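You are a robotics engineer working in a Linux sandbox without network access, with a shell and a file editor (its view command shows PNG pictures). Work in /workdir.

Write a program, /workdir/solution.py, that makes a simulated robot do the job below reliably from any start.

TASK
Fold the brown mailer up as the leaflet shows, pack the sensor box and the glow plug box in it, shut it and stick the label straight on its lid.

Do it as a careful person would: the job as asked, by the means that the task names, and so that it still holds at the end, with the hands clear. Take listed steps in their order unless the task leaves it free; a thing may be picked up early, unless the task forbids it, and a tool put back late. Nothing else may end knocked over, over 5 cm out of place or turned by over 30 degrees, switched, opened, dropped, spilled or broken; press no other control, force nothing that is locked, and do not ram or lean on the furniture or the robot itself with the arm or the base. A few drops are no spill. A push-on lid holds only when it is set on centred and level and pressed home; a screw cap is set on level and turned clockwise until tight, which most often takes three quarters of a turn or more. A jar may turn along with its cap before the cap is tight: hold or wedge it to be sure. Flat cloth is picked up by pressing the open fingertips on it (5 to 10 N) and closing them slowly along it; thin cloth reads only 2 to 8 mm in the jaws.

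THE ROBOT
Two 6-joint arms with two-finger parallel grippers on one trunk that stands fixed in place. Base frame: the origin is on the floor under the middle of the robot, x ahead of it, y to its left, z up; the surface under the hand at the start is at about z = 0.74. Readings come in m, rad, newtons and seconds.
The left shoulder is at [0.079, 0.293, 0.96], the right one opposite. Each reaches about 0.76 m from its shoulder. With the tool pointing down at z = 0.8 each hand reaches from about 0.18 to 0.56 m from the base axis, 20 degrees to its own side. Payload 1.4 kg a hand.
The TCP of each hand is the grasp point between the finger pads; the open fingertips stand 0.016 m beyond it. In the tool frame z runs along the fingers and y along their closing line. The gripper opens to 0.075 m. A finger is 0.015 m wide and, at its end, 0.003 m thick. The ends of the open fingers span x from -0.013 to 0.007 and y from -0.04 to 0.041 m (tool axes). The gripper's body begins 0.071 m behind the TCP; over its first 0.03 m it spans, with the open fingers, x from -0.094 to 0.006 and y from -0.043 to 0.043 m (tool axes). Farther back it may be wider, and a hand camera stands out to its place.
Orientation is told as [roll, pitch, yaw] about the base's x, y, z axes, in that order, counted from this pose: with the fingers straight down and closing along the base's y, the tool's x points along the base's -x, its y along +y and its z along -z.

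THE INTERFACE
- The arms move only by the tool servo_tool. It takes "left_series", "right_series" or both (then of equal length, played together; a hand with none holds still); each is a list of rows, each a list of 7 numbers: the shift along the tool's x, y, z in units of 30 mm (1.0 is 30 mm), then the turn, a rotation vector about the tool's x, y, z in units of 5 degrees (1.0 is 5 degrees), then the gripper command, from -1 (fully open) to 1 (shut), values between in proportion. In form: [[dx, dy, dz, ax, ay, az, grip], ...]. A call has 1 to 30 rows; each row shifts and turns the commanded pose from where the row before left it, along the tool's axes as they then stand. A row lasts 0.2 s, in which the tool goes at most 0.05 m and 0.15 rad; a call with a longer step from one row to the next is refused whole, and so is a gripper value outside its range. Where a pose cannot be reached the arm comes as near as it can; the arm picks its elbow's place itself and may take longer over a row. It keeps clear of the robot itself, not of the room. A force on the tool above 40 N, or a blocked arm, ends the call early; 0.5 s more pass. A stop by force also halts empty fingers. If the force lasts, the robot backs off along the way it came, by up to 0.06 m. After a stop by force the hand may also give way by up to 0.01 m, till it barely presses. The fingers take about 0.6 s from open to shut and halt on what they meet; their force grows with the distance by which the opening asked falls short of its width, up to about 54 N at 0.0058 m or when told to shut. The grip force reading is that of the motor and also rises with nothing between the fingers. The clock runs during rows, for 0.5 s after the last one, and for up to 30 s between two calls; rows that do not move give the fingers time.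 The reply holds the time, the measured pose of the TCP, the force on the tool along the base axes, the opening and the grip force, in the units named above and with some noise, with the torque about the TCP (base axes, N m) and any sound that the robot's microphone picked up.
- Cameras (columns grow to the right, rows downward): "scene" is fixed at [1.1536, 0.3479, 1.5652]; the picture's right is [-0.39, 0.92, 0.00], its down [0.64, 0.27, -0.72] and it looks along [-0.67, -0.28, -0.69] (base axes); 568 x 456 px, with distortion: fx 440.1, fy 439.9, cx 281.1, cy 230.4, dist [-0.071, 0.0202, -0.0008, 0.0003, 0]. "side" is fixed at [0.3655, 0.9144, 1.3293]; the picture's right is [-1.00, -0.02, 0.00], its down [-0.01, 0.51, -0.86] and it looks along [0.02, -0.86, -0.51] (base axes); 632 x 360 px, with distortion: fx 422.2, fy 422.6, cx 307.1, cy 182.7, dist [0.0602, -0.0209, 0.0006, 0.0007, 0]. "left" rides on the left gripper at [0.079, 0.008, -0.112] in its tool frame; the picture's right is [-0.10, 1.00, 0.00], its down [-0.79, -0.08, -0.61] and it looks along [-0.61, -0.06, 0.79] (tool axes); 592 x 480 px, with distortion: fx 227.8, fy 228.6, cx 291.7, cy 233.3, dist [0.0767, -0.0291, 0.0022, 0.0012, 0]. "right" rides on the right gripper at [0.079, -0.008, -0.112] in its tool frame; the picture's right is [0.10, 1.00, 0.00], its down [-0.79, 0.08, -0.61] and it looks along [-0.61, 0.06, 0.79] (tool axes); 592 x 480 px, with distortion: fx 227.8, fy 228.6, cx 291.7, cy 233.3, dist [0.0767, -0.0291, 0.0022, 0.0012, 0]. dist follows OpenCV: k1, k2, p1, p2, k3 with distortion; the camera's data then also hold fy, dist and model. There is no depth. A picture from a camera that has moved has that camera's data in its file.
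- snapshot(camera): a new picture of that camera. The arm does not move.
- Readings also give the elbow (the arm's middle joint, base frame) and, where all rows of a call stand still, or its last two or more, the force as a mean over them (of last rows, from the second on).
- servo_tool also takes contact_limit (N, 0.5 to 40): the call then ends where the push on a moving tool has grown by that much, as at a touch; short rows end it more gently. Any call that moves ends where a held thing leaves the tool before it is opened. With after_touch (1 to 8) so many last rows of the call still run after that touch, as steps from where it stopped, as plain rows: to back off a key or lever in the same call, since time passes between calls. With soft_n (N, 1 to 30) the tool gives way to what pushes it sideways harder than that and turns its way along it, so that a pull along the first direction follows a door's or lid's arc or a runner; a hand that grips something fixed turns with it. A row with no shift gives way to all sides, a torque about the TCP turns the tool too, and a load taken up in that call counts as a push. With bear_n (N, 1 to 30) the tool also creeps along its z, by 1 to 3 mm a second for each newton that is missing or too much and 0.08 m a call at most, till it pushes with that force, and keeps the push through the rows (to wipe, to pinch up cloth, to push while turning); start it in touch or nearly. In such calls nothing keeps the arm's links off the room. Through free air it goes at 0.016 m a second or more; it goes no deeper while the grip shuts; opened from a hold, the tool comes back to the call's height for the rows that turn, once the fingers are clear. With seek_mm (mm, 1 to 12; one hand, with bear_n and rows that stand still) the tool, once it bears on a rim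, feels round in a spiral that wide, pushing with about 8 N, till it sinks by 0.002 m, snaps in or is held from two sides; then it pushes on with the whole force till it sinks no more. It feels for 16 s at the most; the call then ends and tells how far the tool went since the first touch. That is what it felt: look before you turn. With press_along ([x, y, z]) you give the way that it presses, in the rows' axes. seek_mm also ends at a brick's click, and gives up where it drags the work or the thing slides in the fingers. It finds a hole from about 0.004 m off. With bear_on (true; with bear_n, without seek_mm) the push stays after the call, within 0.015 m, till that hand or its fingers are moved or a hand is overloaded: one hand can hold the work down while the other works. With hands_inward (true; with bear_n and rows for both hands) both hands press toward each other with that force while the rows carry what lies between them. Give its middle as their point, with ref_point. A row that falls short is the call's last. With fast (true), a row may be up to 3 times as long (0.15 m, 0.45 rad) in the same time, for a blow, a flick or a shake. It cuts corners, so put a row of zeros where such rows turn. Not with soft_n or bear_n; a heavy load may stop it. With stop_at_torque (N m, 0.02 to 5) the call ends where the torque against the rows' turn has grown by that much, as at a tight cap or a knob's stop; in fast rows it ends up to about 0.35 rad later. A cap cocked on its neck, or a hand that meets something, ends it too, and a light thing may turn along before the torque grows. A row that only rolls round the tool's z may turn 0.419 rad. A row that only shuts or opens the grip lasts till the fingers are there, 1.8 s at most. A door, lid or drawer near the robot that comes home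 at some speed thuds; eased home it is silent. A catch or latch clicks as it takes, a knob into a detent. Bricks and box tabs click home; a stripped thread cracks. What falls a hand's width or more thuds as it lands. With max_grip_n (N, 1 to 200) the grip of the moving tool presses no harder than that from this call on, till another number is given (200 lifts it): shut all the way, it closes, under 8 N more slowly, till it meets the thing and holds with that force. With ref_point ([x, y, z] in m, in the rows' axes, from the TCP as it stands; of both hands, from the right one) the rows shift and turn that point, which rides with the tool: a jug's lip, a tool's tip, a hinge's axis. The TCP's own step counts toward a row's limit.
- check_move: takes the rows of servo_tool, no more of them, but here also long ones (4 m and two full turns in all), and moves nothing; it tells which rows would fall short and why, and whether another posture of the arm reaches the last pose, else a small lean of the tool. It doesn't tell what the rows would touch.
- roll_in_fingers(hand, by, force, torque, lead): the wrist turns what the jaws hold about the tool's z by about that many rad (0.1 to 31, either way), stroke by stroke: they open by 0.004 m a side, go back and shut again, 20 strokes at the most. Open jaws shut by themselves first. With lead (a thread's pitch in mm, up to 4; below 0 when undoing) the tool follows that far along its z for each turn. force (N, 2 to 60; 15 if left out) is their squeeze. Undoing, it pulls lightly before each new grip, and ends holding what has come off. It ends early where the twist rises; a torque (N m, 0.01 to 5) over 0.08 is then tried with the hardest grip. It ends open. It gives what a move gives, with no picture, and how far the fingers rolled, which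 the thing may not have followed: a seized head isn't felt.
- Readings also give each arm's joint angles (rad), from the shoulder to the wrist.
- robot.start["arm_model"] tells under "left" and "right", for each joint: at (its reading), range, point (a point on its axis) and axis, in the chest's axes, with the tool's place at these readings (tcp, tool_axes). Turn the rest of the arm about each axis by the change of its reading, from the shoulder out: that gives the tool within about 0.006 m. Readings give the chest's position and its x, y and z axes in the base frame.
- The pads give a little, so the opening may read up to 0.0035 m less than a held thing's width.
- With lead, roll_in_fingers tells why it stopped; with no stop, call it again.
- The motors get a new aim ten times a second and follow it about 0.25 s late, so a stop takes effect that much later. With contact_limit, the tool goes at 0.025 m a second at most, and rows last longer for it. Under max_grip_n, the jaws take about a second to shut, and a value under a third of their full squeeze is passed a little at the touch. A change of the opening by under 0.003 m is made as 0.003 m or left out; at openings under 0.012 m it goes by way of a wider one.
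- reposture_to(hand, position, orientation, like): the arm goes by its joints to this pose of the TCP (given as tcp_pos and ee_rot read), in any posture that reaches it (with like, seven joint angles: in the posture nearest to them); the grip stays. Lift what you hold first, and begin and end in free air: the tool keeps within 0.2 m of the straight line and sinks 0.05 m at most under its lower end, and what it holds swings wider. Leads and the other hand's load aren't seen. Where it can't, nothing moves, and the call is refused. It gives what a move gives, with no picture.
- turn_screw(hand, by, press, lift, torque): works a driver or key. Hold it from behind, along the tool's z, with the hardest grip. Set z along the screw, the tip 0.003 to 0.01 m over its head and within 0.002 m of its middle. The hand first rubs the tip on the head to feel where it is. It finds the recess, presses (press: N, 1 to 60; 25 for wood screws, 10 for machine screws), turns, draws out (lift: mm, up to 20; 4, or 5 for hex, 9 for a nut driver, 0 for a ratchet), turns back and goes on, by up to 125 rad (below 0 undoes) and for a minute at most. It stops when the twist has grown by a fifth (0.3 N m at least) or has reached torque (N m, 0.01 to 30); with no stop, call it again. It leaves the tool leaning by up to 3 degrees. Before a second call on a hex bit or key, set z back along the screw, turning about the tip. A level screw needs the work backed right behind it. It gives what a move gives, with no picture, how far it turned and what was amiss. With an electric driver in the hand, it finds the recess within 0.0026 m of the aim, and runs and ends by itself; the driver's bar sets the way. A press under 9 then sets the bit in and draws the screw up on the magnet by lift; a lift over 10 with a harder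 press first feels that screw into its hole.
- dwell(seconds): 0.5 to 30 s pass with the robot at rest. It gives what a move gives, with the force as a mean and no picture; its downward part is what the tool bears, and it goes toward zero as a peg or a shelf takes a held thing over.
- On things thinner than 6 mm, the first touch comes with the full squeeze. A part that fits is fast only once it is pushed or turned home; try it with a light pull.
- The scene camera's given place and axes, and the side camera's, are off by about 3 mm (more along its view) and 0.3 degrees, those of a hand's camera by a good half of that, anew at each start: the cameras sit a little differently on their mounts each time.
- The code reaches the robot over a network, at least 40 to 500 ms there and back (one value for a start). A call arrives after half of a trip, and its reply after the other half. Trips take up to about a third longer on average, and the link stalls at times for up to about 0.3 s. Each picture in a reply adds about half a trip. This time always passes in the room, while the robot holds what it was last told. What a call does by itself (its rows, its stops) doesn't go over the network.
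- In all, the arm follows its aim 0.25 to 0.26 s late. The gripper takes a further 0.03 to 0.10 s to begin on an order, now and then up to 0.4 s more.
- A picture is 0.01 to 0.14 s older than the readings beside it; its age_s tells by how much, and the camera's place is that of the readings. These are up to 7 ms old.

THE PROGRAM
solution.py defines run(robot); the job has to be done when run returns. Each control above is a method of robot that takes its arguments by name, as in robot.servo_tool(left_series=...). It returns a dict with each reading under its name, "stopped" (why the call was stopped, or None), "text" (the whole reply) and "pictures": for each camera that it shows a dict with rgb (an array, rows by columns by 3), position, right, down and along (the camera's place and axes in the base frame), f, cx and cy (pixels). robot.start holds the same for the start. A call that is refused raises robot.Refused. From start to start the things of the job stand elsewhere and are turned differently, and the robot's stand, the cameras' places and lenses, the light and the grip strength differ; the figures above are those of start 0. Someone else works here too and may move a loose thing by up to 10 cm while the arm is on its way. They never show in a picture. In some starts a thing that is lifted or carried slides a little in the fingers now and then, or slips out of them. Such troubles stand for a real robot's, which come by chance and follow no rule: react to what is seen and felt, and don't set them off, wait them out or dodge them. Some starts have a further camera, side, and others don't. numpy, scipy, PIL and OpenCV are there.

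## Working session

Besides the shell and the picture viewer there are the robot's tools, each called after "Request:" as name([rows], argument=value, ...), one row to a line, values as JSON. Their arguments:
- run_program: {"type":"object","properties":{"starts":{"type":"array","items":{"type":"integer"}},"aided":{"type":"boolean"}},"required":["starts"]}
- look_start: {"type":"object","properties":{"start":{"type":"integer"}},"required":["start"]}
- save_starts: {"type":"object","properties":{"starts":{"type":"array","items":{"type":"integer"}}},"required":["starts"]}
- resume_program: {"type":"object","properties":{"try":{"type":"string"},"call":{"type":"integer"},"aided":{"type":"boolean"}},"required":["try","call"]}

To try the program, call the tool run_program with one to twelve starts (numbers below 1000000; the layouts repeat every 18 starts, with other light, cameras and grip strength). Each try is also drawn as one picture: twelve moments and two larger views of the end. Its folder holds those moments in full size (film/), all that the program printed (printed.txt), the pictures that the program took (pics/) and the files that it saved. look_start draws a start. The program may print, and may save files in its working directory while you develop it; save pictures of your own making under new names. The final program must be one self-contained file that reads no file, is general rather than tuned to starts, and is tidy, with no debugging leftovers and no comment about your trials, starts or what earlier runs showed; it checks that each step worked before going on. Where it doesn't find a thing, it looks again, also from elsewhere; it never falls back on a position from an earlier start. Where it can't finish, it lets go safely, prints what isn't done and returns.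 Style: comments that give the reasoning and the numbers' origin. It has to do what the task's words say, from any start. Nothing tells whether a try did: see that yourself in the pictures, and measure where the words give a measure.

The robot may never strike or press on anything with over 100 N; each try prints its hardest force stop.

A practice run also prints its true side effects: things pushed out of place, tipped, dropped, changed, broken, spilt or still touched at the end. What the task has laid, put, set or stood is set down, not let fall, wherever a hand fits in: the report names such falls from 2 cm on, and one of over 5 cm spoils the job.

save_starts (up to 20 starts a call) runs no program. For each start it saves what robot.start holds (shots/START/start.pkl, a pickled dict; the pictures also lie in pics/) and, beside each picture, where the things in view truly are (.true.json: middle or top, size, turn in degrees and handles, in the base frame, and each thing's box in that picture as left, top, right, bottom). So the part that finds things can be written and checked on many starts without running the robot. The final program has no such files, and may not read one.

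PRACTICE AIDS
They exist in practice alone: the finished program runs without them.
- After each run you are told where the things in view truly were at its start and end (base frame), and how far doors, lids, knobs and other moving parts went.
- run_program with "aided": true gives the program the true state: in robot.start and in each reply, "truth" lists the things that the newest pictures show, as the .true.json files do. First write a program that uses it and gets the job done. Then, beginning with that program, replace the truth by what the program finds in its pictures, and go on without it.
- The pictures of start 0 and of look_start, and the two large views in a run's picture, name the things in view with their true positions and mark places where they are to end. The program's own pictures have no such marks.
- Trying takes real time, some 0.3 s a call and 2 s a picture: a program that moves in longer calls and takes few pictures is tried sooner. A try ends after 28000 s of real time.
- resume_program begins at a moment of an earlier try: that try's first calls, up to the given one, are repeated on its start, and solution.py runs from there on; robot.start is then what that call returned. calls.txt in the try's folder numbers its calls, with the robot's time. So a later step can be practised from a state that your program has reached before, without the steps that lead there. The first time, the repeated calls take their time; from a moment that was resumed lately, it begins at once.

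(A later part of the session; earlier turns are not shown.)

View /workdir/tmp/a.png

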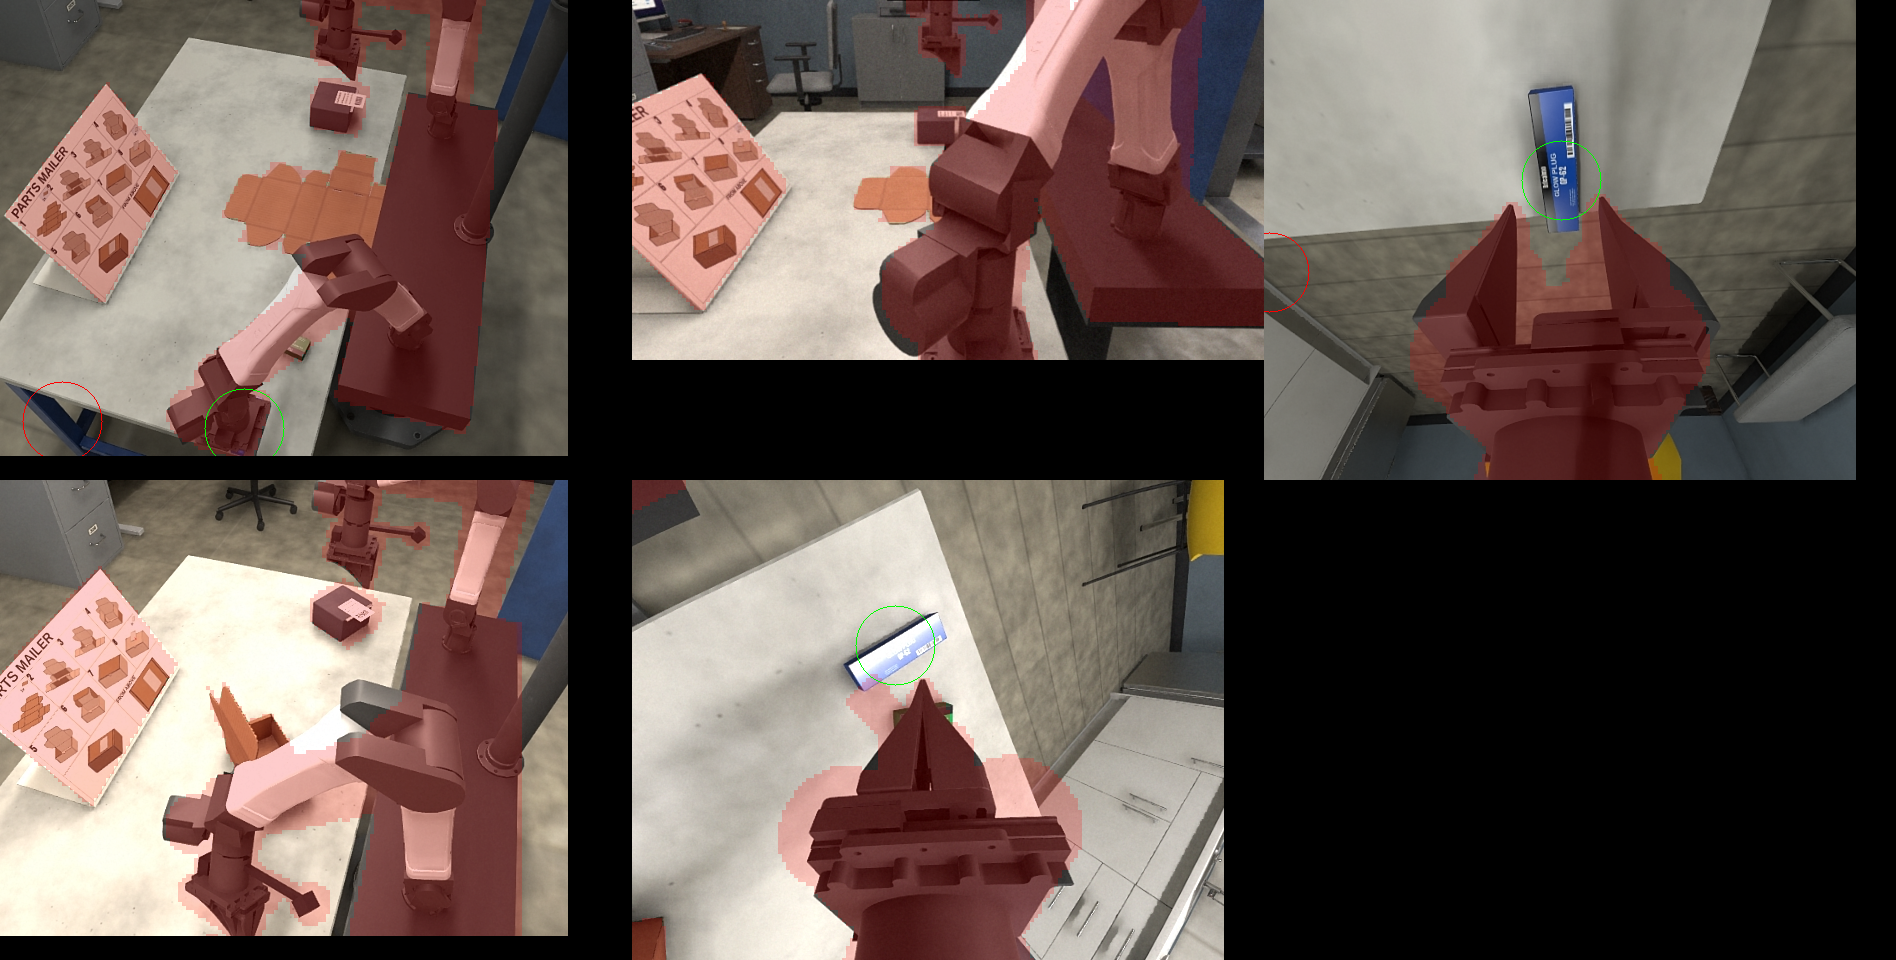

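```bash
cd /workdir && wc -l src/*.py && cat src/47_things.py
```

```text
    94 src/10_base.py
   101 src/20_kin.py
    61 src/25_shape.py
   139 src/30_mailer.py
   182 src/40_vision.py
   238 src/45_track.py
   124 src/47_things.py
   262 src/50_rig.py
   180 src/60_aims.py
   287 src/70_watch.py
   392 src/75_handle.py
   414 src/80_job.py
    15 src/90_run.py
  2489 total


# ------------------------------------------------------------------ finding the other things
# Each rating runs from -1 to 1 over a picture whose light and warmth count from the table's.

def dark(view):
    return np.minimum((-view.light - 0.55) / 0.2, -view.card).clip(-1, 1)


def housing(view):
    """The feeder is dark, but the label covers a third of it."""
    return dark(view).clip(-0.3)


def paper(view):
    return np.minimum((view.light + 0.6) / 0.2, -view.card).clip(-1, 1)


def printed(view):
    """The leaflet's drawings: pale brown patches close to white. Its margins and its back are blank."""
    size = np.ones((15, 15), np.uint8) if view.camera in HANDS else np.ones((9, 9), np.uint8)
    return np.minimum(cv2.dilate(view.warmth, size) / 0.05 - 2, cv2.dilate(paper(view), size)).clip(-0.2, 1)


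def carton(view, colour):
    """A box's colour; its black stripe says nothing against it, and white print or glare little."""
    return np.maximum(colour.clip(-0.4, 1), 0.5 * dark(view) - 0.5)


def blue(view):
    return carton(view, np.minimum(-view.warmth, -view.green - view.warmth * 2 / 3) / 0.15 - 1.7)


def green(view):
    return carton(view, np.minimum(view.green - view.warmth / 3, view.green + view.warmth * 2 / 3) / 0.08 - 1.3)


class Shape:
    """A block as the cameras know it: points that show its colour, and points along its edges."""

    def __init__(self, size, rating, least=0.62, lean=0, step=0.006):
        self.size, self.rating, self.least, self.step = size, rating, least, step
        self.seat = pose(R=turn(Y * rad(lean))) @ pose(size[2] / 2 * Z)
        self.radius = np.linalg.norm(size[:2]) / 2
        self.body = grid_of(*[np.linspace(-0.4, 0.4, 5) * s if s > 0.025 else [0.3 * s] for s in size])
        edges = []
        for along, a, b in (np.roll(np.eye(3), i, 0) for i in range(3)):
            count = int(14 * (size @ along) / size.max())
            for t, i, j in grid_of((np.arange(count) + 0.5) / max(count, 1) - 0.5, [-1, 1], [-1, 1]):
                edges.append([size * (t * along + (i * a + j * b) / 2), along, i * a, j * b])
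        self.points, self.along, *self.faces = np.swapaxes(edges, 0, 1)

    def block(self, frame):
        return block(frame, self.size * [-0.5, -0.5, 0], self.size * [0.5, 0.5, 1])

    def _colour(self, view, rating, frames):
        """The mean rating of the body's points, and the share of them that is in sight."""
        P = apply(frames, self.body)
        uv = view.project(P)
        seen = view.shows(P, uv)
        return np.array([(seen * view.pick(rating, uv)).mean(1), seen.mean(1)])

    def _beside(self, view, rating, frames):
        """How much of the same colour there is 2 cm from the block's foot, on the sides in sight."""
        out = np.repeat([X, -X, Y, -Y], 3, 0)
        foot = self.size * ((out - Z) / 2 + np.cross(Z, out) * np.tile([[-0.4], [0], [0.4]], (4, 1))) + 0.02 * out
        P = apply(frames, foot)
        uv, facing = view.project(P), ((apply(inverse(frames), [view.eye]) - foot) * out).sum(-1) > 0
        return (facing * view.shows(P, uv) * view.pick(rating, uv).clip(0)).sum(1) / np.maximum(1, facing.sum(1))

    def _edges(self, view, frames, tolerance):
        P, to_eye = apply(frames, self.points), apply(inverse(frames), [view.eye]) - self.points
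        uv, n = view.across(P, self.along @ np.swapaxes(frames[:, :3, :3], 1, 2))
        facing = np.any([(to_eye * face).sum(-1) > 0 for face in self.faces], 0)
        seen = (facing & view.shows(P, uv)) / facing.sum(1, keepdims=True)
        strength = view.edge_strength(uv, n, tolerance * view.focal[0] / np.linalg.norm(to_eye, axis=-1))
        return np.array([(seen * np.interp(strength, [0.005, 0.05, 0.4], [-0.3, 0.6, 1.3])).sum(1), seen.sum(1)])

    def find(self, views, places, ground=np.eye(4)):
        """The block's frame if the pictures show it near one of these places; ground moves the table's plane."""
        ratings, around = [self.rating(view) for view in views], grid_of(*[[0, -1, 1, -2, 2, -3, 3]] * 3) / [1, 1, self.radius]

        def rate(places, tolerance, weights):
            frames = ground @ frame_at(places) @ self.seat
            return (np.tensordot(weights, [self._colour(*pair, frames) for pair in zip(views, ratings)], 1),
                    np.tensordot(weights, [self._edges(view, frames, tolerance) for view in views], 1))

        frames = ground @ frame_at(places) @ self.seat
        standing_out = sum(self._colour(*pair, frames)[0] - 1.3 * self._beside(*pair, frames) for pair in zip(views, ratings))
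        likely = np.argsort(-standing_out)[:800]
        places, scores = places[likely], 0.5 * standing_out[likely] + rate(places[likely], 1.3 * self.step, np.ones(len(views)))[1][0]
        best = (-np.inf, None)
        for _ in range(3):
            place = places[np.argmax(scores)]
            scores[np.linalg.norm((places - place) * [1, 1, self.radius], axis=1) < 4 * self.step] = -np.inf
            # The cameras disagree by some mm, so the one that sees the thing largest has the say.
            weights = np.array([view.focal[0] / gap(view.pose, ground @ frame_at(place))[0] / 400 for view in views]) ** 2
            for step in self.step / np.array([1, 3, 10]):
                near = place + step * around
                body, edges = rate(near, 0.6 * step, weights)
                i = np.argmax(0.5 * body[0] + edges[0])
                place = near[i]
            body, edges = (part[..., 0].T for part in rate(place[None], 0.4 * self.step, np.eye(len(views))))
            match, seen = 0.5 * body[0] + edges[0], edges[1]
            self.note = [*getattr(self, "note", []), np.r_[body[0].max(), match.sum() / (seen.sum() + 1e-9), (match / (seen + 1e-9))[seen > 0.8].min(initial=9), seen.sum(), place]]
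            # To one far camera, a table's leg may look like a small box; and none with a free view may show the place empty.
            witnesses = {view.camera for view, share in zip(views, seen) if share > 0.45}
            if (len(witnesses) + len(witnesses & set(HANDS)) > (self.radius < 0.1) and body[0].max() > 0.1
                    and match.sum() > self.least * seen.sum() and np.all(match[seen > 0.8] > 0.08)):
                best = max(best, (match.sum(), ground @ frame_at(place)), key=lambda found: found[0])
            if scores.max() <= 0:
                break
        return best[1]


SHAPES = {"glow plug box": Shape(BOXES["glow plug box"], blue), "sensor box": Shape(BOXES["sensor box"], green),
          "feeder": Shape(mm(120, 118, 75), housing, 0.55), "label": Shape(mm(56, 80, 0), paper, 0.9),
          "easel": Shape(mm(0, 420, 297), printed, 0.5, lean=27, step=0.012)}
LABEL_ON_FEEDER = pose(mm(0, -43, 75))
# Where each is looked for: the part of the table within the arms' reach, and behind it for the leaflet.
HAUNTS = {name: grid_of(np.arange(0.22, 0.78, 0.016), np.arange(-0.2, 0.68, 0.016), rad(np.arange(0, 180, 20))) for name in BOXES}
HAUNTS["feeder"] = grid_of(np.arange(0.24, 0.7, 0.02), np.arange(-0.64, -0.05, 0.02), rad(np.arange(0, 90, 15)))
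HAUNTS["easel"] = grid_of(np.arange(0.55, 0.9, 0.02), np.arange(-0.4, 0.41, 0.025), rad(np.arange(-30, 31, 6)))
HAUNTS["mailer"] = grid_of(np.arange(0.2, 0.65, 0.04), np.arange(-0.26, 0.36, 0.04), rad(np.arange(-180, 180, 20)))
```

```bash
cd /workdir && cat src/70_watch.py
```

```text
# ------------------------------------------------------------------ looking about

NEARBY = grid_of(*[np.arange(-0.12, 0.13, 0.03)] * 2, rad(np.arange(-45, 46, 15)))    # someone may move a thing by 10 cm
INSIDE = grid_of(np.arange(-0.045, 0.05, 0.015), np.arange(-0.036, 0.04, 0.012), rad(np.arange(-90, 90, 15)))
# Poses of the left hand over the blank's middle that turn each joint well: place, camera's heading, lean, its heading.
CALIBRATION = [(mm(0, 40, 150), 180, 0, 0), (mm(20, 40, 110), 130, 35, 130), (mm(0, 70, 120), 80, 20, 160),
               (mm(40, 80, 110), 160, 45, 75), (mm(-30, 40, 110), 220, 35, 120), (mm(0, 120, 100), 170, 25, -110)]


class Watcher(Rig):
    """Knows where everything is, and moves the hands between those things."""

    def __init__(self, robot):
        super().__init__(robot)
        self.things = {}        # blocks of what stands on the table beside the mailer
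        self.packed = {}        # boxes in the mailer: x, y, yaw in its frame
        self.clamped = None     # (hand, wall) while a hand holds the mailer by a wall
        self.tints = {}         # how bright and warm the table looks to each camera

    def trace(self, *a, **k):
        pass

    def view(self, camera, picture=None):
        """Takes a picture and works out what the robot and the other things hide in it."""
        picture = picture or self.robot.snapshot(camera=camera)["pictures"][camera]
        arm = self.arms.get(camera)
        view = View(camera, picture, self.joints(camera), arm.bend(), np.linalg.norm(arm.push[:3])) if arm else View(camera, picture)
        self.tracker.place(view)
        balls = []
        for hand in HANDS:
            q = self.joints(hand) - self.arms[hand].bend()
            centres, radii = self.balls(hand, q, self.width(hand))
            points = self.chains[hand].links(q)[1]
            balls += [(centres, radii + (0.002 if hand == camera else 0.007)), (np.linspace(points[0], points[2], 10), np.full(10, 0.055))]
        view.hide_robot(*(np.concatenate(part) for part in zip(*balls)))
        view.hide(self.things.values())
        if camera not in self.tints:
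            table = grid_of(np.arange(0.3, 0.6, 0.01), np.arange(-0.45, 0.45, 0.01), [TABLE])
            uv = view.project(table)
            light, warmth = (view.pick(image, uv[view.shows(table, uv)]) for image in (view.light, view.warmth))
            lit = np.percentile(light, 70)
            self.tints[camera] = lit, np.median(warmth[light >= lit])
        view.balance(*self.tints[camera])
        return view

    def angle(self, crease):
        return self.tracker.angle(crease)

    def placed(self, aims):
        return [aim.within(self.tracker.frame) for aim in aims]

    def obstacles(self):
        return panel_blocks(self.tracker["mailer"]) + list(self.things.values())

    def comfort(self, hand, poses, width, obstacles, room=0.025, push=None, frames=None):
        """1 or more where a hand can well take a pose, and push there; 0 or less where it cannot.

        With the mailer's frame for each pose, the forearm also has to clear the lid."""
        chain = self.chains[hand]
        q = chain.angles(poses)
        balls = arm_balls(chain, np.nan_to_num(q), width or 0)
        q = q - self.tracker[hand][:6]
        # At 35 degrees the elbow has 5 mm of reach left, at 60 degrees 30 mm.
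        scores = [chain.margin(q) / 0.35, (np.nan_to_num(deg(q[:, 2])) - 35) / 25,
                  clearance(balls, [BEAM]) / 0.03, clearance(balls, obstacles) / room]
        if frames is not None and self.angle("back") > 45:
            lid = panel_blocks(self.tracker["mailer"], ("lid", "tuck", "left wing", "right wing"))
            lid = [(back @ self.tracker.frame @ inverse(frames), low, high) for back, low, high in lid]
            scores.append(0.5 + clearance((balls[0][:, balls[1] == LINK_RADIUS], LINK_RADIUS), lid) / 0.016)
        if push is not None:
            q = q + (push[:, None] @ chain.jacobian(q))[:, 0] * (1 / STIFFNESS + FLEX)
            scores.append(clearance(arm_balls(chain, np.nan_to_num(q), width or 0), [BEAM]) / 0.025)
        return np.min(scores, 0)

    def reach(self, hand, aim):
        """Travels to an aim in the base frame; an idle other hand makes way if it has to."""
        obstacles = self.obstacles() + [TABLE_TOP]
        try:
            return self.travel(hand, aim, obstacles)
        except Blocked:
            if self.arms[OTHER[hand]].push.any():
                raise
            self.park(OTHER[hand])
            return self.travel(hand, aim, obstacles)

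    def park(self, hand):
        rest = tool([0.30, -0.33 * SIDE[hand], 0.95], -X)
        if gap(self.goal(hand), rest)[0] > 0.02:
            self.travel(hand, Aim(rest), self.obstacles() + [TABLE_TOP])

    def park_both(self):
        """Where the left hand finds no way at first, it will once the right one is gone."""
        for hand in ("left", "right", "left"):
            with suppress(Failed):
                self.park(hand)

    def withdraw(self):
        """Takes both hands off the work, from wherever a step has ended."""
        self.clamped = None
        for hand in sorted(HANDS, key=lambda hand: np.linalg.norm(self.arms[hand].push)):
            arm = self.arms[hand]
            if clearance(self.balls(hand), self.obstacles() + [TABLE_TOP]) > 0.015 and not arm.push.any():
                continue
            with suppress(Failed):
                self.play({hand: [np.r_[self.joints(hand) - arm.bend(), np.zeros(6), arm.width]] * 4})
                arm.load = NO_LOAD
                self.grip(hand, min(FULL_OPENING, self.width(hand) + 0.012), max_grip_n=200)
            for way in (-0.06 * self.goal(hand)[:3, 2], 0.06 * Z):
                with suppress(Failed):
                    self.move(hand, [Aim(self.goal(hand)).moved(way)], 0.08)
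                    break

    def peer(self, hand, target, bearings, rises, distance):
        """Brings a hand's camera to that distance from a point, from the roomiest of these directions (degrees)."""
        chain, poses = self.chains[hand], []
        seat = pose(mm(79, -8 * SIDE[hand], -128), turn(rad([-3.5 * SIDE[hand], -37.7, 0])))
        for bearing in rad(bearings):
            for rise in rad(rises):
                out = np.cos(rise) * heading(bearing) + np.sin(rise) * Z
                camera = tool(target + distance * out, heading(bearing), 90 - deg(rise))
                poses += [camera @ pose(R=turn(Z * roll)) @ inverse(seat) for roll in rad(np.arange(0, 360, 20))]
        q = np.nan_to_num(chain.angles(np.array(poses)))
        score = np.minimum(self.comfort(hand, np.array(poses), 0, self.obstacles() + [TABLE_TOP], 0.04),
                           apart(arm_balls(chain, q, 0), self.balls(OTHER[hand])) / 0.06)
        best = np.argmax(np.minimum(score, 1) - 0.03 * np.abs(q - self.arms[hand].q).sum(1))
        if score[best] < 0.5:
            return False
        try:
            return self.reach(hand, Aim(poses[best], 0))
        except Blocked:
            return False

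    # -------------------------------------------------------------- the mailer

    def views(self, *cameras):
        return [self.view(camera) for camera in (*self.fixed_cameras, *(cameras or HANDS))]

    def glance(self, hand):
        """A picture from where a hand has just come to; the other cameras help if the mailer is not as expected."""
        self.tracker.loosen(0.0015, 1)
        if self.tracker.follow([self.view(hand)], enough=0.7) <= 0.7:
            self.tracker.loosen(0.005, 2.5)
            if self.tracker.follow(self.views(), self.tracker["mailer"][:3] + NEARBY) <= POOR_FIT:
                raise Moved("the mailer is not where it was")

    def look(self):
        """Brings the mailer's model up to date, looking again from elsewhere while any of it is in doubt.

        Returns the last pictures."""
        self.tracker.loosen(0.004, 2.5)
        for tries in range(5):
            views = self.views()
            fit = self.tracker.follow(views, self.tracker["mailer"][:3] + NEARBY if tries < 2 else HAUNTS["mailer"])
            panel = next((crease for crease in CREASES if self.tracker.doubt(crease) > SURE), "floor")
            self.trace(f"look {fit:.2f} {panel}")
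            if fit > (0.68 if tries < 2 else POOR_FIT) and (panel == "floor" or tries >= 2):
                return views
            if fit <= POOR_FIT:
                self.withdraw()
                self.tracker.loosen(0.01, 7)
                if tries == 0:
                    self.park_both()
                    continue
            frames = self.tracker.frames
            target = apply(frames[NAMES.index(panel)], OUTLINES[panel].mean(0))
            free = sorted((hand for hand in HANDS if not self.arms[hand].push.any()), key=lambda hand: (hand in panel) == tries % 2)
            rises = (35, 50) if tries % 2 else (60, 78)
            bearings = [b for b in range(0, 360, 30) if panel_hits(
                frames, target + 0.3 * heading(rad(b)) + 0.3 * np.tan(rad(rises[0])) * Z, target[None]).min() > -0.005]
            any(self.peer(hand, target, bearings or [180], rises, 0.24 if fit > POOR_FIT else 0.4) for hand in free)
        raise Failed("the mailer cannot be made out")

    def calibrate(self, hand):
        """Pictures of the flat blank from six postures show the arm's errors to about 1 mm."""
        chain, flip = self.chains[hand], np.array([1, -SIDE[hand], 1])
        for offset, camera, lean, toward in CALIBRATION:
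            # Where a pose over the blank is too tight, one nearer to the arm's own ground does as well.
            middles = np.linspace(self.tracker.frame[:3, 3], flip * [0.37, 0.12, TABLE + 0.02], 8)
            poses = np.array([tool(m + flip * offset, flip * heading(rad(camera)), lean, flip * heading(rad(toward))) for m in middles])
            with suppress(Failed):
                self.reach(hand, Aim(poses[np.argmax(self.comfort(hand, poses, 0, self.obstacles(), 0.04).clip(max=0.7))], 0))
                fit = self.tracker.follow([self.view(hand)])
                self.trace(f"cal {fit:.2f}")
        self.park(hand)

    # -------------------------------------------------------------- the other things

    def spot(self, name, views, places):
        """The frame of a thing on the table, if the pictures show it."""
        others = panel_blocks(self.tracker["mailer"]) + [thing for key, thing in self.things.items() if key != name]
        for view in views:
            view.hide(others)
        return SHAPES[name].find(views, places)

    def spot_on_mailer(self, name, views, height, screens):
        """The x, y, yaw in the mailer's frame of a thing at that height over its floor, if the pictures show it."""
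        for view in views:
            view.hide(panel_blocks(self.tracker["mailer"], screens) + [self.things["easel"]])
        frame = SHAPES[name].find(views, INSIDE, shifted(self.tracker.frame, (height - TABLE) * Z))
        place = None if frame is None else place_of(inverse(self.tracker.frame) @ frame)
        return place if place is not None and np.all(np.abs(place[:2]) < mm(65, 45)) else None

    def seek(self, name, hand, notice, views=None):
        """Takes pictures until notice finds a thing in them: from here, from above where it should be, and all round."""
        if notice(views or self.views(hand)):
            return
        low, high = HAUNTS[name].min(0), HAUNTS[name].max(0)
        targets = [(inverse(self.things[name][0])[:3, 3], (50, 70))] if name in self.things else []
        if name in BOXES and self.angle("left outer") > 60:
            targets += [(self.tracker.frame[:3, 3], (78, 88))]
        targets += [(np.r_[(low + (high - low) * [x, y, 0])[:2], TABLE], (40, 55, 70)) for x in (0.3, 0.65) for y in (0.5, 0.8, 0.2)]
        for target, rises in targets:
            if self.peer(hand, target, range(90, 271, 30), rises, 0.3) and notice(self.views(hand)):
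                return
        raise Failed(f"the {name} is nowhere to be seen")

    def notice_box(self, name, views):
        place = self.spot_on_mailer(name, views, CARD, CREASES) if self.angle("left outer") > 60 else None
        if place is not None:
            self.packed[name] = place
            self.things.pop(name, None)
            return True
        frame = self.spot(name, views, HAUNTS[name])
        if frame is not None:
            self.things[name] = SHAPES[name].block(frame)
        return frame is not None

    def notice_label(self, views):
        """Finds the feeder, and on one of its four sides the label."""
        feeder = self.spot("feeder", views, HAUNTS["feeder"])
        frames = [inverse(self.things["feeder"][0])] if "feeder" in self.things else []
        if feeder is not None:
            frames += [feeder @ pose(R=turn(Z * a)) @ LABEL_ON_FEEDER for a in rad([0, 90, 180, 270])]
        label = SHAPES["label"].find(views, np.array([place_of(frame) for frame in frames]), pose(0.075 * Z)) if frames else None
        if label is not None:
            self.things["feeder"] = block(label, mm(-62, -42, -75), mm(62, 105, 12))
        return label is not None

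    def notice_easel(self, views):
        frame = self.spot("easel", views, HAUNTS["easel"])
        if frame is not None:
            self.things["easel"] = block(frame @ SHAPES["easel"].seat, mm(0, -210, -150), mm(10, 210, 150))
        return frame is not None

    def find_box(self, name, views=None):
        self.seek(name, "left", partial(self.notice_box, name), views)

    def find_label(self, views=None):
        self.seek("feeder", "right", self.notice_label, views)

    def review(self):
        """Looks at what a step has left: the mailer, a box that was let go, and boxes that have been moved."""
        views = self.look()
        for name in BOXES:
            if name in self.things:
                last = inverse(self.things[name][0])
                frame = self.spot(name, views, HAUNTS[name][np.linalg.norm(HAUNTS[name][:, :2] - last[:2, 3], axis=1) < 0.13])
                if frame is not None and gap(frame, last)[0] > 0.02:
                    self.things[name] = SHAPES[name].block(frame)
            elif name not in self.packed:
                self.find_box(name, views)

    def survey(self):
        """Finds everything on the table, in the first pictures and with the hands drawn aside, and calibrates the arms."""
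        self.tracker.locked = set(CREASES)
        self.tracker.expect_place(HAUNTS["mailer"].mean(0), 0.1)
        views = [self.view(camera, picture) for camera, picture in self.robot.start["pictures"].items()]
        self.park_both()
        views += self.views()
        # The hands' cameras are some degrees off as yet, so the fixed ones are asked first.
        fixed = [view for view in views if view.camera not in HANDS]
        if all(self.tracker.follow(some, HAUNTS["mailer"], 0.6) <= 0.6 for some in (fixed, views)):
            self.look()
        views = [view for view in views if view.camera not in HANDS or self.tracker.follow([view]) > POOR_FIT]
        self.seek("easel", "right", self.notice_easel, views)
        self.notice_label(views)
        self.park_both()
        for hand in HANDS:
            self.calibrate(hand)
        for view in views:
            self.tracker.place(view)
        self.find_label(views)
        for name in BOXES:
            self.find_box(name, views)
        self.tracker.locked = set()
```

```bash
cd /workdir && cat src/75_handle.py
```

```text
# ------------------------------------------------------------------ holding and moving things

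HOLD_N, DRAG_N, GENTLE_N = 25.0, 11.0, 9.0
NEAR_EDGE = 0.30                   # the table begins up to 0.28 m ahead of the robot
CLEAR_Y = 0.42                     # the blank and the hands sweep the table up to here
EASY_PLACE = np.array([0.42, 0.42, TABLE])      # there the left hand can take a box however it is turned
WORK_PLACES = grid_of(np.arange(0.35, 0.53, 0.0125), np.arange(-0.14, 0.29, 0.02), rad(np.arange(-130, 6, 5)))


class Handler(Watcher):
    """Holds, slides and carries the mailer and the boxes."""

    def __init__(self, robot):
        super().__init__(robot)
        self.taken_at = None    # where the left hand last lifted a box

    def go(self, hand, aim):
        """Travels to an aim in the mailer's frame and makes sure that the mailer is still there."""
        self.reach(hand, aim.within(self.tracker.frame))
        self.confirm(hand)

    def confirm(self, hand):
        before = self.tracker["mailer"][:3].copy()
        self.glance(hand)
        if way_length(way_between(before, self.tracker["mailer"][:3])) > 0.015:
            raise Moved("the mailer keeps moving")

    def roomiest(self, hand, aims):
        """The first of some aims in the mailer's frame that leaves room to the other arm, or else the best."""
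        chain, poses = self.chains[hand], self.tracker.frame @ np.array([aim.at for aim in aims])
        between_arms = apart(arm_balls(chain, np.nan_to_num(chain.angles(poses)), 0), self.balls(OTHER[hand]))
        return aims[np.argmax(np.minimum(self.comfort(hand, poses, 0, self.things.values()), between_arms / 0.02).clip(max=1))]

    def trim(self, hand):
        """Takes out what friction leaves of a move; returns the force that this takes."""
        self.drive(hand, [], limit=4, tolerance=0.0015, tries=2)
        return self.arms[hand].push[:3]

    def arrive(self, hand, aim):
        self.move(hand, self.placed([aim]))
        return self.trim(hand)

    def pin(self, hand, aim, force=HOLD_N, way=0.06 * Z):
        """Presses the fingertips on the mailer, coming in from the given way."""
        self.go(hand, aim.moved(way))
        self.press(hand, aim.within(self.tracker.frame), force)

    def press(self, hand, aim, force):
        """Down by position first: force alone would bend the soft wrist and slide the tips."""
        self.move(hand, [aim.moved(0.008 * Z)])
        trim = self.trim(hand) * [1, 1, 0]
        self.lean_on(hand, aim.moved(-0.006 * Z).pushing(trim), aim, force)

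    def lean_on(self, hand, first, aim, force):
        """The joints' friction adds to the force that is read, so the robot may stop; then less has to do."""
        for share in (1, 0.7, 0.5):
            if self.move(hand, [first, aim.pushing(-share * force * Z)], 0.06):
                return

    def let_go(self, hand, *way):
        here = Aim(self.goal(hand))
        self.move(hand, [here, here.moved(0.01 * Z)] + [here.moved(self.tracker.frame[:3, :3] @ step) for step in way], 0.12)

    def release(self, hand, width=0.034, distance=0.06):
        here = Aim(self.goal(hand))
        self.move(hand, [here], 0.1)
        self.grip(hand, width, max_grip_n=200)
        self.move(hand, [backed(here, distance)])

    def ease(self, hand, aims):
        """Goes back with a springy flap: the force is gone by the third aim."""
        force = self.arms[hand].push[:3]
        self.move(hand, [aim.pushing(force * max(0, 1 - (i + 1) / 3)) for i, aim in enumerate(self.placed(aims))], 0.12)

    def pinch(self, hand, grasp, distance, near):
        """Takes a standing panel between the jaws, lining them up just before it."""
        self.go(hand, backed(grasp, distance))
        self.arrive(hand, backed(grasp, near))
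        self.arrive(hand, grasp)
        self.grip(hand, 0)

    def clamp(self, hand, wall):
        """Holds the mailer down by its front wall, kept upright, or by a finished side wall."""
        if self.clamped == (hand, wall):
            return
        self.unclamp()
        if wall == "front":
            self.pinch(hand, front_grasp(OTHER[hand], self.angle("front"), width=30), 0.05, 0.028)
        else:
            self.pinch(hand, side_grasp(hand, 42, width=34), 0.06, 0.04)
        self.clamped = hand, wall
        held, = self.placed([clamp_aim(hand, wall)])
        self.lean_on(hand, held, held, HOLD_N)
        if wall == "front":
            self.tracker.expect("front", 90, 3)

    def unclamp(self):
        if self.clamped:
            hand, self.clamped = self.clamped[0], None
            self.release(hand)
            self.glance(hand)

    # -------------------------------------------------------------- finding room

    def mailer_gap(self, places):
        """How far the mailer, folded as it is now, would be from the other things at these places."""
        poses = panel_poses(np.r_[0, 0, 0, self.tracker["mailer"][3:]])
        rim = np.vstack([apply(poses[name], OUTLINES[name]) for name in NAMES]) - TABLE * Z
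        rim = rim[np.linalg.norm(rim[:, :2], axis=1) > 0.1][::2]
        return clearance((apply(frame_at(places), rim), 0), self.things.values())

    def room(self, places, needs):
        """The least comfort of some (hand, aim) pairs with the mailer at each of these places."""
        score, frames = np.full(len(places), 1.3), frame_at(places)
        for hand, aim in needs:
            keep = np.flatnonzero(score > 0)
            poses = frames[keep] @ aim.at
            on_table = 1 + (poses[:, 0, 3] - NEAR_EDGE) / 0.03 + 99 * (aim.at[2, 3] > 0.01)
            push = np.hstack([frames[keep, :3, :3] @ part for part in aim.push.reshape(2, 3)]) if aim.push.any() else None
            score[keep] = np.min([score[keep], on_table, self.comfort(hand, poses, aim.width, self.things.values(), push=push, frames=frames[keep])], 0)
        return score

    def choose_place(self, needs, *later):
        """The place with most room for a step, and for as many later ones as can be; and that room."""
        now = self.tracker["mailer"][:3]
        places = np.vstack([now, WORK_PLACES])
        score = self.room(places, needs)
        places, score = places[score > 0], score[score > 0]
        score = np.minimum(score, self.mailer_gap(places) / 0.02)
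        if not (score > 0.05).any():
            raise Failed("there is no room to work on the mailer")
        worth, lasting = np.interp(score, [-9, 0.8, 1.3], [-9, 0.8, 1]) - 0.4 * way_length(way_between(now, places)), score
        for more in later:
            lasting = np.minimum(lasting, self.room(places, more))
            worth = worth + np.interp(lasting, [0.5, 0.8, 1.3], [0, 0.15, 0.2])
        return places[np.argmax(worth)], score[np.argmax(worth)]

    def next_leg(self, place):
        """The first straight stretch of a way to a place on which the mailer keeps clear of things."""
        now = self.tracker["mailer"][:3]
        short = way_between(now, place)
        ends, vias = [], []
        for change in (short, short - [0, 0, 2 * np.pi * np.sign(short[2])])[:1 + (abs(short[2]) > rad(100))]:
            middle = grid_of(np.arange(0.3, 0.53, 0.03), np.arange(-0.06, 0.25, 0.04), now[2] + change[2] * np.array([0, 0.5, 1]))
            vias += [now + change, *middle]
            ends += [now + change] * (1 + len(middle))
        vias, ends = np.array(vias), np.array(ends)
        length = way_length(vias - now) + way_length(ends - vias) + 0.03 * (vias != ends).any(1)
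        wanted, best = min(0.02, self.mailer_gap(np.array([now, place])).min() - 0.004), (-np.inf,)
        for i in np.argsort(length):
            if way_length(vias[i] - now) > 0.025 or i == 0:
                spare = self.mailer_gap(np.vstack([np.linspace(now, vias[i], 14), np.linspace(vias[i], ends[i], 14)])).min() - wanted
                best = max(best, (min(spare, 0) - 0.01 * length[i], i))
                if spare >= 0:
                    break
        change = vias[best[1]] - now
        return change / np.ceil(abs(change[2]) / rad(65) + 1e-6)     # a wrist can follow about that far

    def settle(self, needs, *later):
        """Moves the mailer until the hands have room for a step."""
        if self.room(self.tracker["mailer"][None, :3], needs)[0] > 0.6:
            return
        for tries in range(10):
            (place, best), now = self.choose_place(needs, *later), self.tracker["mailer"][:3]
            if self.room(now[None], needs)[0] > (0.6 - 0.05 * tries) * min(1, best) and way_length(way_between(now, place)) < 0.03:
                return
            self.unclamp()
            self.trace(f"to {place[:2] * 1000} {deg(place[2]):.0f} room {best:.2f}")
            change = self.next_leg(place)
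            shifts = [self.carry] if self.angle("front") > 65 and self.angle("lid") < 45 else [self.drag, partial(self.drag, detour=0)]
            if not any(shift(change * share) for share in (1, 0.5, 0.25) for shift in shifts):
                if self.room(now[None], needs)[0] > 0.15:
                    return
                raise Failed("the hands cannot move the mailer where it is needed")
            self.look()
        raise Failed("the mailer does not stay where it is needed")

    def drag(self, change, detour=1):
        """Slides the mailer by x, y, yaw under a fingertip of each hand; False if they cannot reach."""
        state = self.tracker["mailer"].copy()
        # Fingertips creep over the card by about a fifth of their way, and lose the first few mm.
        places = state[:3] + np.linspace(0, 1.17 + 0.006 / way_length(change), 7)[:, None] * change
        # They slip when they turn it on the spot, but not while it slides: so it is taken aside and back.
        aside = detour * np.interp(0.3 * abs(change[2]) - np.linalg.norm(change[:2]), [0, 0.01, 0.07], [0, 0.02, 0.035])
        middles = places[3] + aside * np.array([heading(a) for a in rad(np.arange(0, 360, 45))])
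        middle = middles[np.argmax(3 * np.minimum(self.mailer_gap(middles), 0.03) - np.linalg.norm(middles[:, :2] - WORK_PLACES[:, :2].mean(0), axis=1))]
        frames = frame_at(places + np.bartlett(7)[:, None] * (middle - places[3]))
        poses = panel_poses(state)
        if self.angle("lid") > 80:
            spots, flat, standing = [mm(x, y, 69) for x in (-62, 62) for y in (-25, 0, 25)], ["lid"], []
        else:
            flat = [name for name in NAMES if poses[name][2, 2] > 0.998]
            standing = panel_blocks(state, [name for name in NAMES if poses[name][2, 2] < 0.9])
            spots = [mm(x, y, 2.8) for x in (-55, 0, 55) for y in (-85, 0, 88, 173, 245)] + [mm(x, 0, 2.8) for x in (-195, -125, 125, 195)]
        ground = [(back, low - 0.02 * Z, high + 0.02 * Z) for back, low, high in panel_blocks(state, flat)]
        options = {hand: [] for hand in HANDS}
        for hand in HANDS:
            chain = self.chains[hand]
            for spot in spots:
                point = apply(frames[3], spot)
                # A finger that creeps off the card's edge would jam on the table.
                creep = 0.3 * (apply(frames[-1], spot) - apply(frames[0], spot)) @ frames[3, :3, :3]
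                around = apply(frames[0], spot + creep + 0.012 * np.array([X, -X, Y, -Y]))
                if clearance((around[:, None], 0), ground).max() > 0.002 or clearance((apply(frames[0], [spot]), 0), ground) > 0:
                    continue
                home = (chain.point[0] - point) * [1, 1, 0]
                push = np.c_[DRAG_N * (0.4 * unit(np.gradient(apply(frames, [spot])[:, 0], axis=0)) - Z), np.zeros((7, 3))]
                for camera, lean, toward in [(camera, *way) for camera in (0, 60, -60)
                                             for way in ((0, home), (25, home), (25, -SIDE[hand] * Y))]:
                    path = frames @ inverse(frames[3]) @ tool(point, turn(Z * rad(camera)) @ home, lean, toward)
                    score = self.comfort(hand, path, 0, self.things.values(), push=push, frames=frames).min()
                    if score > 0.4 and path[:, 0, 3].min() > NEAR_EDGE - 0.06 * (spot[2] < 0.01):
                        balls = arm_balls(chain, chain.angles(path), 0)
                        options[hand].append((min(score, clearance((balls[0][0], balls[1]), standing) / 0.025), path, balls))
        best = (0.4, None)
        for left in options["left"]:
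            for right in options["right"]:
                score = min(left[0], right[0], np.interp(gap(left[1][0], right[1][0])[0], [0, 0.1, 0.35], [0, 0.6, 1.2]))
                if score > best[0]:
                    score = min(score, apart(left[2], right[2]).min() / 0.05)
                    best = max(best, (score, (left[1], right[1])), key=lambda option: option[0])
        if best[1] is None:
            return False
        for hand, path in zip(HANDS, best[1]):
            self.go(hand, Aim(inverse(frames[0]) @ shifted(path[0], 0.04 * Z), 0.004))
        paths = {hand: self.tracker.frame @ inverse(frames[0]) @ path for hand, path in zip(HANDS, best[1])}
        self.move_both({hand: [Aim(shifted(path[0], 0.008 * Z)), Aim(path[0], force=-DRAG_N * Z)] for hand, path in paths.items()}, 0.08)
        # The table's friction, about 0.4 of the push, is made up for ahead of time.
        self.move_both({hand: [Aim(B, force=DRAG_N * (0.4 * unit((B - A)[:3, 3]) - Z)) for A, B in zip(path, path[1:])]
                        for hand, path in paths.items()}, 0.08)
        for _ in range(3):
            if max(np.linalg.norm(self.behind(hand)[:2]) for hand in HANDS) < 0.008:
                break
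            with suppress(Failed):
                self.move_both({hand: [Aim(path[-1], force=self.arms[hand].push[:3] + 0.7 * self.correction(hand, np.array([X, Y])))]
                                for hand, path in paths.items()})
        ends = {hand: Aim(pose(self.tip(hand)[:3, 3], self.goal(hand)[:3, :3])) for hand in HANDS}
        self.move_both({hand: [end.pushing(-DRAG_N * Z), end, end.moved(0.05 * Z)] for hand, end in ends.items()}, 0.1)
        self.tracker.expect_place(state[:3] + change, 0.02)
        return True

    def carry(self, change):
        """Moves the mailer by x, y, yaw by its front wall; False if no hand can."""
        wall, places = self.angle("front"), self.tracker["mailer"][:3] + np.linspace(0, 1, 7)[:, None] * change
        frames = frame_at(places)
        panels = panel_blocks(self.tracker["mailer"], [name for name in NAMES if name != "front"])

        def score(way):
            hand, grasp = way
            entry = frames[0] @ np.array([grasp.at, backed(grasp, 0.05).at])
            return min(self.comfort(hand, frames @ grasp.at, 0, self.things.values(), frames=frames).min(),
                       self.comfort(hand, entry, grasp.width, panels, 0.008).min(), 1.2 - abs(grasp.at[0, 2]) / 2)

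        hand, grasp = max(((hand, front_grasp(side, wall, x, lean, 30)) for hand in HANDS for side in HANDS
                           for x, lean in [*grid_of((-44, -26, 26), (0, 16, 32)), (-62, 45), (-70, 55)]), key=score)
        if score((hand, grasp)) < 0.35:
            return False
        self.park(OTHER[hand])
        self.pinch(hand, grasp, 0.05, 0.025)
        grasp = Aim(grasp.at)
        self.move(hand, [grasp.moved(0.01 * Z).within(frame) for frame in frames], 0.06)
        self.tracker.expect_place(places[-1], 0.006)
        self.arrive(hand, grasp)
        self.release(hand, 0.03, 0.05)
        return True

    # -------------------------------------------------------------- the boxes

    def box_way(self, name):
        """How the left hand best takes a box from the table: comfort, flip and lean."""
        back, low, high = self.things[name]
        others = [thing for thing in self.obstacles() if thing is not self.things[name]]

        def score(flip, lean):
            grasp = box_grasp(flip, lean).within(inverse(back))
            poses = np.array([aim.at for aim in (grasp.moved(0.008 * Z), backed(grasp, 0.06), grasp.moved(0.04 * Z))])
            return min(1, self.comfort("left", poses, 2 * high[1] + 0.03, others, 0.008).min()) - lean / 100

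        return max((score(flip, lean), flip, lean) for flip in (1, -1) for lean in (0, 10, 20, 30))

    def nudge(self, name):
        """Pushes a box that cannot be taken where it lies toward a better place, square on one of its sides."""
        frame, half = inverse(self.things[name][0]), BOXES[name] / 2
        others = [thing for thing in self.obstacles() if thing is not self.things[name]]
        home, wanted = self.chains["left"].point[0] - frame[:3, 3], EASY_PLACE - frame[:3, 3]
        options = []
        for side, camera, lean in grid_of(*[rad([0, 90, 180, 270])] * 2, [0, 25, 40, 55]):
            way = frame[:3, :3] @ heading(side)
            length, spare = np.clip(way @ wanted / 2, 0.05, 0.12), 0.012 + 0.011 * np.tan(rad(lean))
            point = frame[:3, 3] - (np.abs(heading(side)) @ half + spare) * way + 0.01 * Z
            # Two fingertips side by side push straighter; one behind the other, they reach 3 cm farther.
            first = Aim(tool(point, turn(Z * camera) @ way, lean, home), 0.02 * abs(np.cos(camera)))
            aims = [first.moved(0.035 * Z), first, first.moved((spare + length) * way)]
            score = min(self.comfort("left", np.array([aim.at for aim in aims]), first.width, others + [TABLE_TOP], 0.006).min(),
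                        0.8 + 10 * first.width, 0.5 + clearance((frame[None, :3, 3] + length * way, half[0]), others) / 0.1)
            options.append((score * (1.2 + way @ unit(wanted)) - lean / 400, aims))
        above, first, last = max(options, key=lambda option: option[0])[1]
        self.reach("left", above)
        if self.box_change(name) is not None:
            self.move("left", [first, last, last.moved(0.05 * Z)], 0.07)
            self.find_box(name)

    def box_change(self, name):
        """A closer look at a box: the small motion that corrects its place, or None if it is elsewhere."""
        back = self.things[name][0]
        self.find_box(name)
        if name in self.packed:
            raise Moved(f"the {name} lies in the mailer")
        change = place_of(back @ inverse(self.things[name][0]))
        change[2] = wrap(change[2], np.pi)      # a box looks the same from both ends
        return inverse(back) @ shifted(frame_at(change), -TABLE * Z) @ back if way_length(change) < 0.02 else None

    def holds(self, name):
        """Whether the left jaws stand as wide as the box is, or as it is high if it has been tipped over."""
        return np.abs(self.width("left") - BOXES[name][1:]).min() < 0.007

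    def take(self, name):
        """The left hand lifts a box off the table; returns the lean that it holds it with."""
        for _ in range(6):
            score, flip, lean = self.box_way(name)
            if score < 0.1:
                self.nudge(name)
                continue
            back, _, high = self.things[name]
            grasp = box_grasp(flip, lean, 2 * high[1] + 0.03).within(inverse(back))
            self.reach("left", backed(grasp, 0.06))
            change = self.box_change(name)
            if change is None:
                continue
            grasp = grasp.within(change)
            for aim in (backed(grasp, 0.025), grasp):
                self.move("left", [aim])
                self.trim("left")
            self.grip("left", 0, max_grip_n=GENTLE_N)
            self.taken_at = Aim(grasp.at)
            if self.holds(name) and self.move("left", [self.taken_at.moved(0.02 * Z)], 0.08) and self.holds(name):
                middle = np.linspace(-1, 1, 5)[:, None] * (high[0] - 0.01) * X + high[2] / 2 * Z
                self.arms["left"].load = np.c_[apply(inverse(box_grasp(flip, lean).at), middle), np.full(5, 0.016)]
                del self.things[name]
                self.trace(f"taken {flip} {lean}")
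                return lean
            self.release("left", grasp.width)
        raise Failed(f"the {name} cannot be picked up")

    def bear(self, aim):
        """Carries the box in the left hand to an aim in the base frame."""
        arrived = self.reach("left", aim)
        if not arrived:
            self.grip("left", 0)    # jaws that have just lost the box are still on their way
        if self.width("left") < 0.012:
            self.arms["left"].load = NO_LOAD
            raise Moved("a box keeps slipping out of the hand")
        if not arrived and not self.reach("left", aim):
            raise Failed("the left arm is held up")

    def put_down(self, aim, spare, distance):
        """Lowers the box onto what is under it, opens by that much and backs off."""
        self.move("left", [backed(aim, 0.002)])
        self.trim("left")
        self.move("left", [backed(aim, -0.002)])
        self.grip("left", min(FULL_OPENING, self.width("left") + spare), max_grip_n=200)
        self.arms["left"].load = NO_LOAD
        self.move("left", [backed(aim, distance)], 0.1)

    def withdraw(self):
        """A box in the hand first goes back to where it came from."""
        if len(self.arms["left"].load):
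            with suppress(Failed):
                self.bear(self.taken_at.moved(0.02 * Z))
                self.put_down(self.taken_at, 0.025, 0.06)
        super().withdraw()

    def aside(self, name):
        """Whether a box lies out of the way of the folding."""
        if name not in self.things:
            return name in self.packed
        back, low, high = self.things[name]
        return apply(inverse(back), grid_of(*zip(low, high)))[:, 1].min() > CLEAR_Y

    def set_aside(self, name):
        lean = self.take(name)
        spots = frame_at(grid_of(np.arange(0.32, 0.56, 0.015), np.arange(0.45, 0.53, 0.015), rad(np.arange(-180, 180, 30))))
        axis = np.linspace(-0.5, 0.5, 5)[:, None] * (BOXES[name][0] - 0.02) * spots[:, None, :3, 0] + spots[:, None, :3, 3]
        half, grasp = BOXES[name][1] / 2, box_grasp(1, lean)
        score = np.min([self.comfort("left", spots @ aim.at, FULL_OPENING, self.things.values(), 0.012) for aim in (grasp, backed(grasp, 0.06))]
                       + [clearance((axis, half), self.obstacles()) / 0.025, (axis[..., 0].min(1) - NEAR_EDGE) / 0.02,
                          (axis[..., 1].min(1) - half - CLEAR_Y) / 0.025], 0)
        down = grasp.within(spots[np.argmax(np.minimum(score, 1) - spots[:, 0, 3])])
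        self.bear(down.moved(0.02 * Z))
        self.put_down(down, 0.025, 0.06)
```

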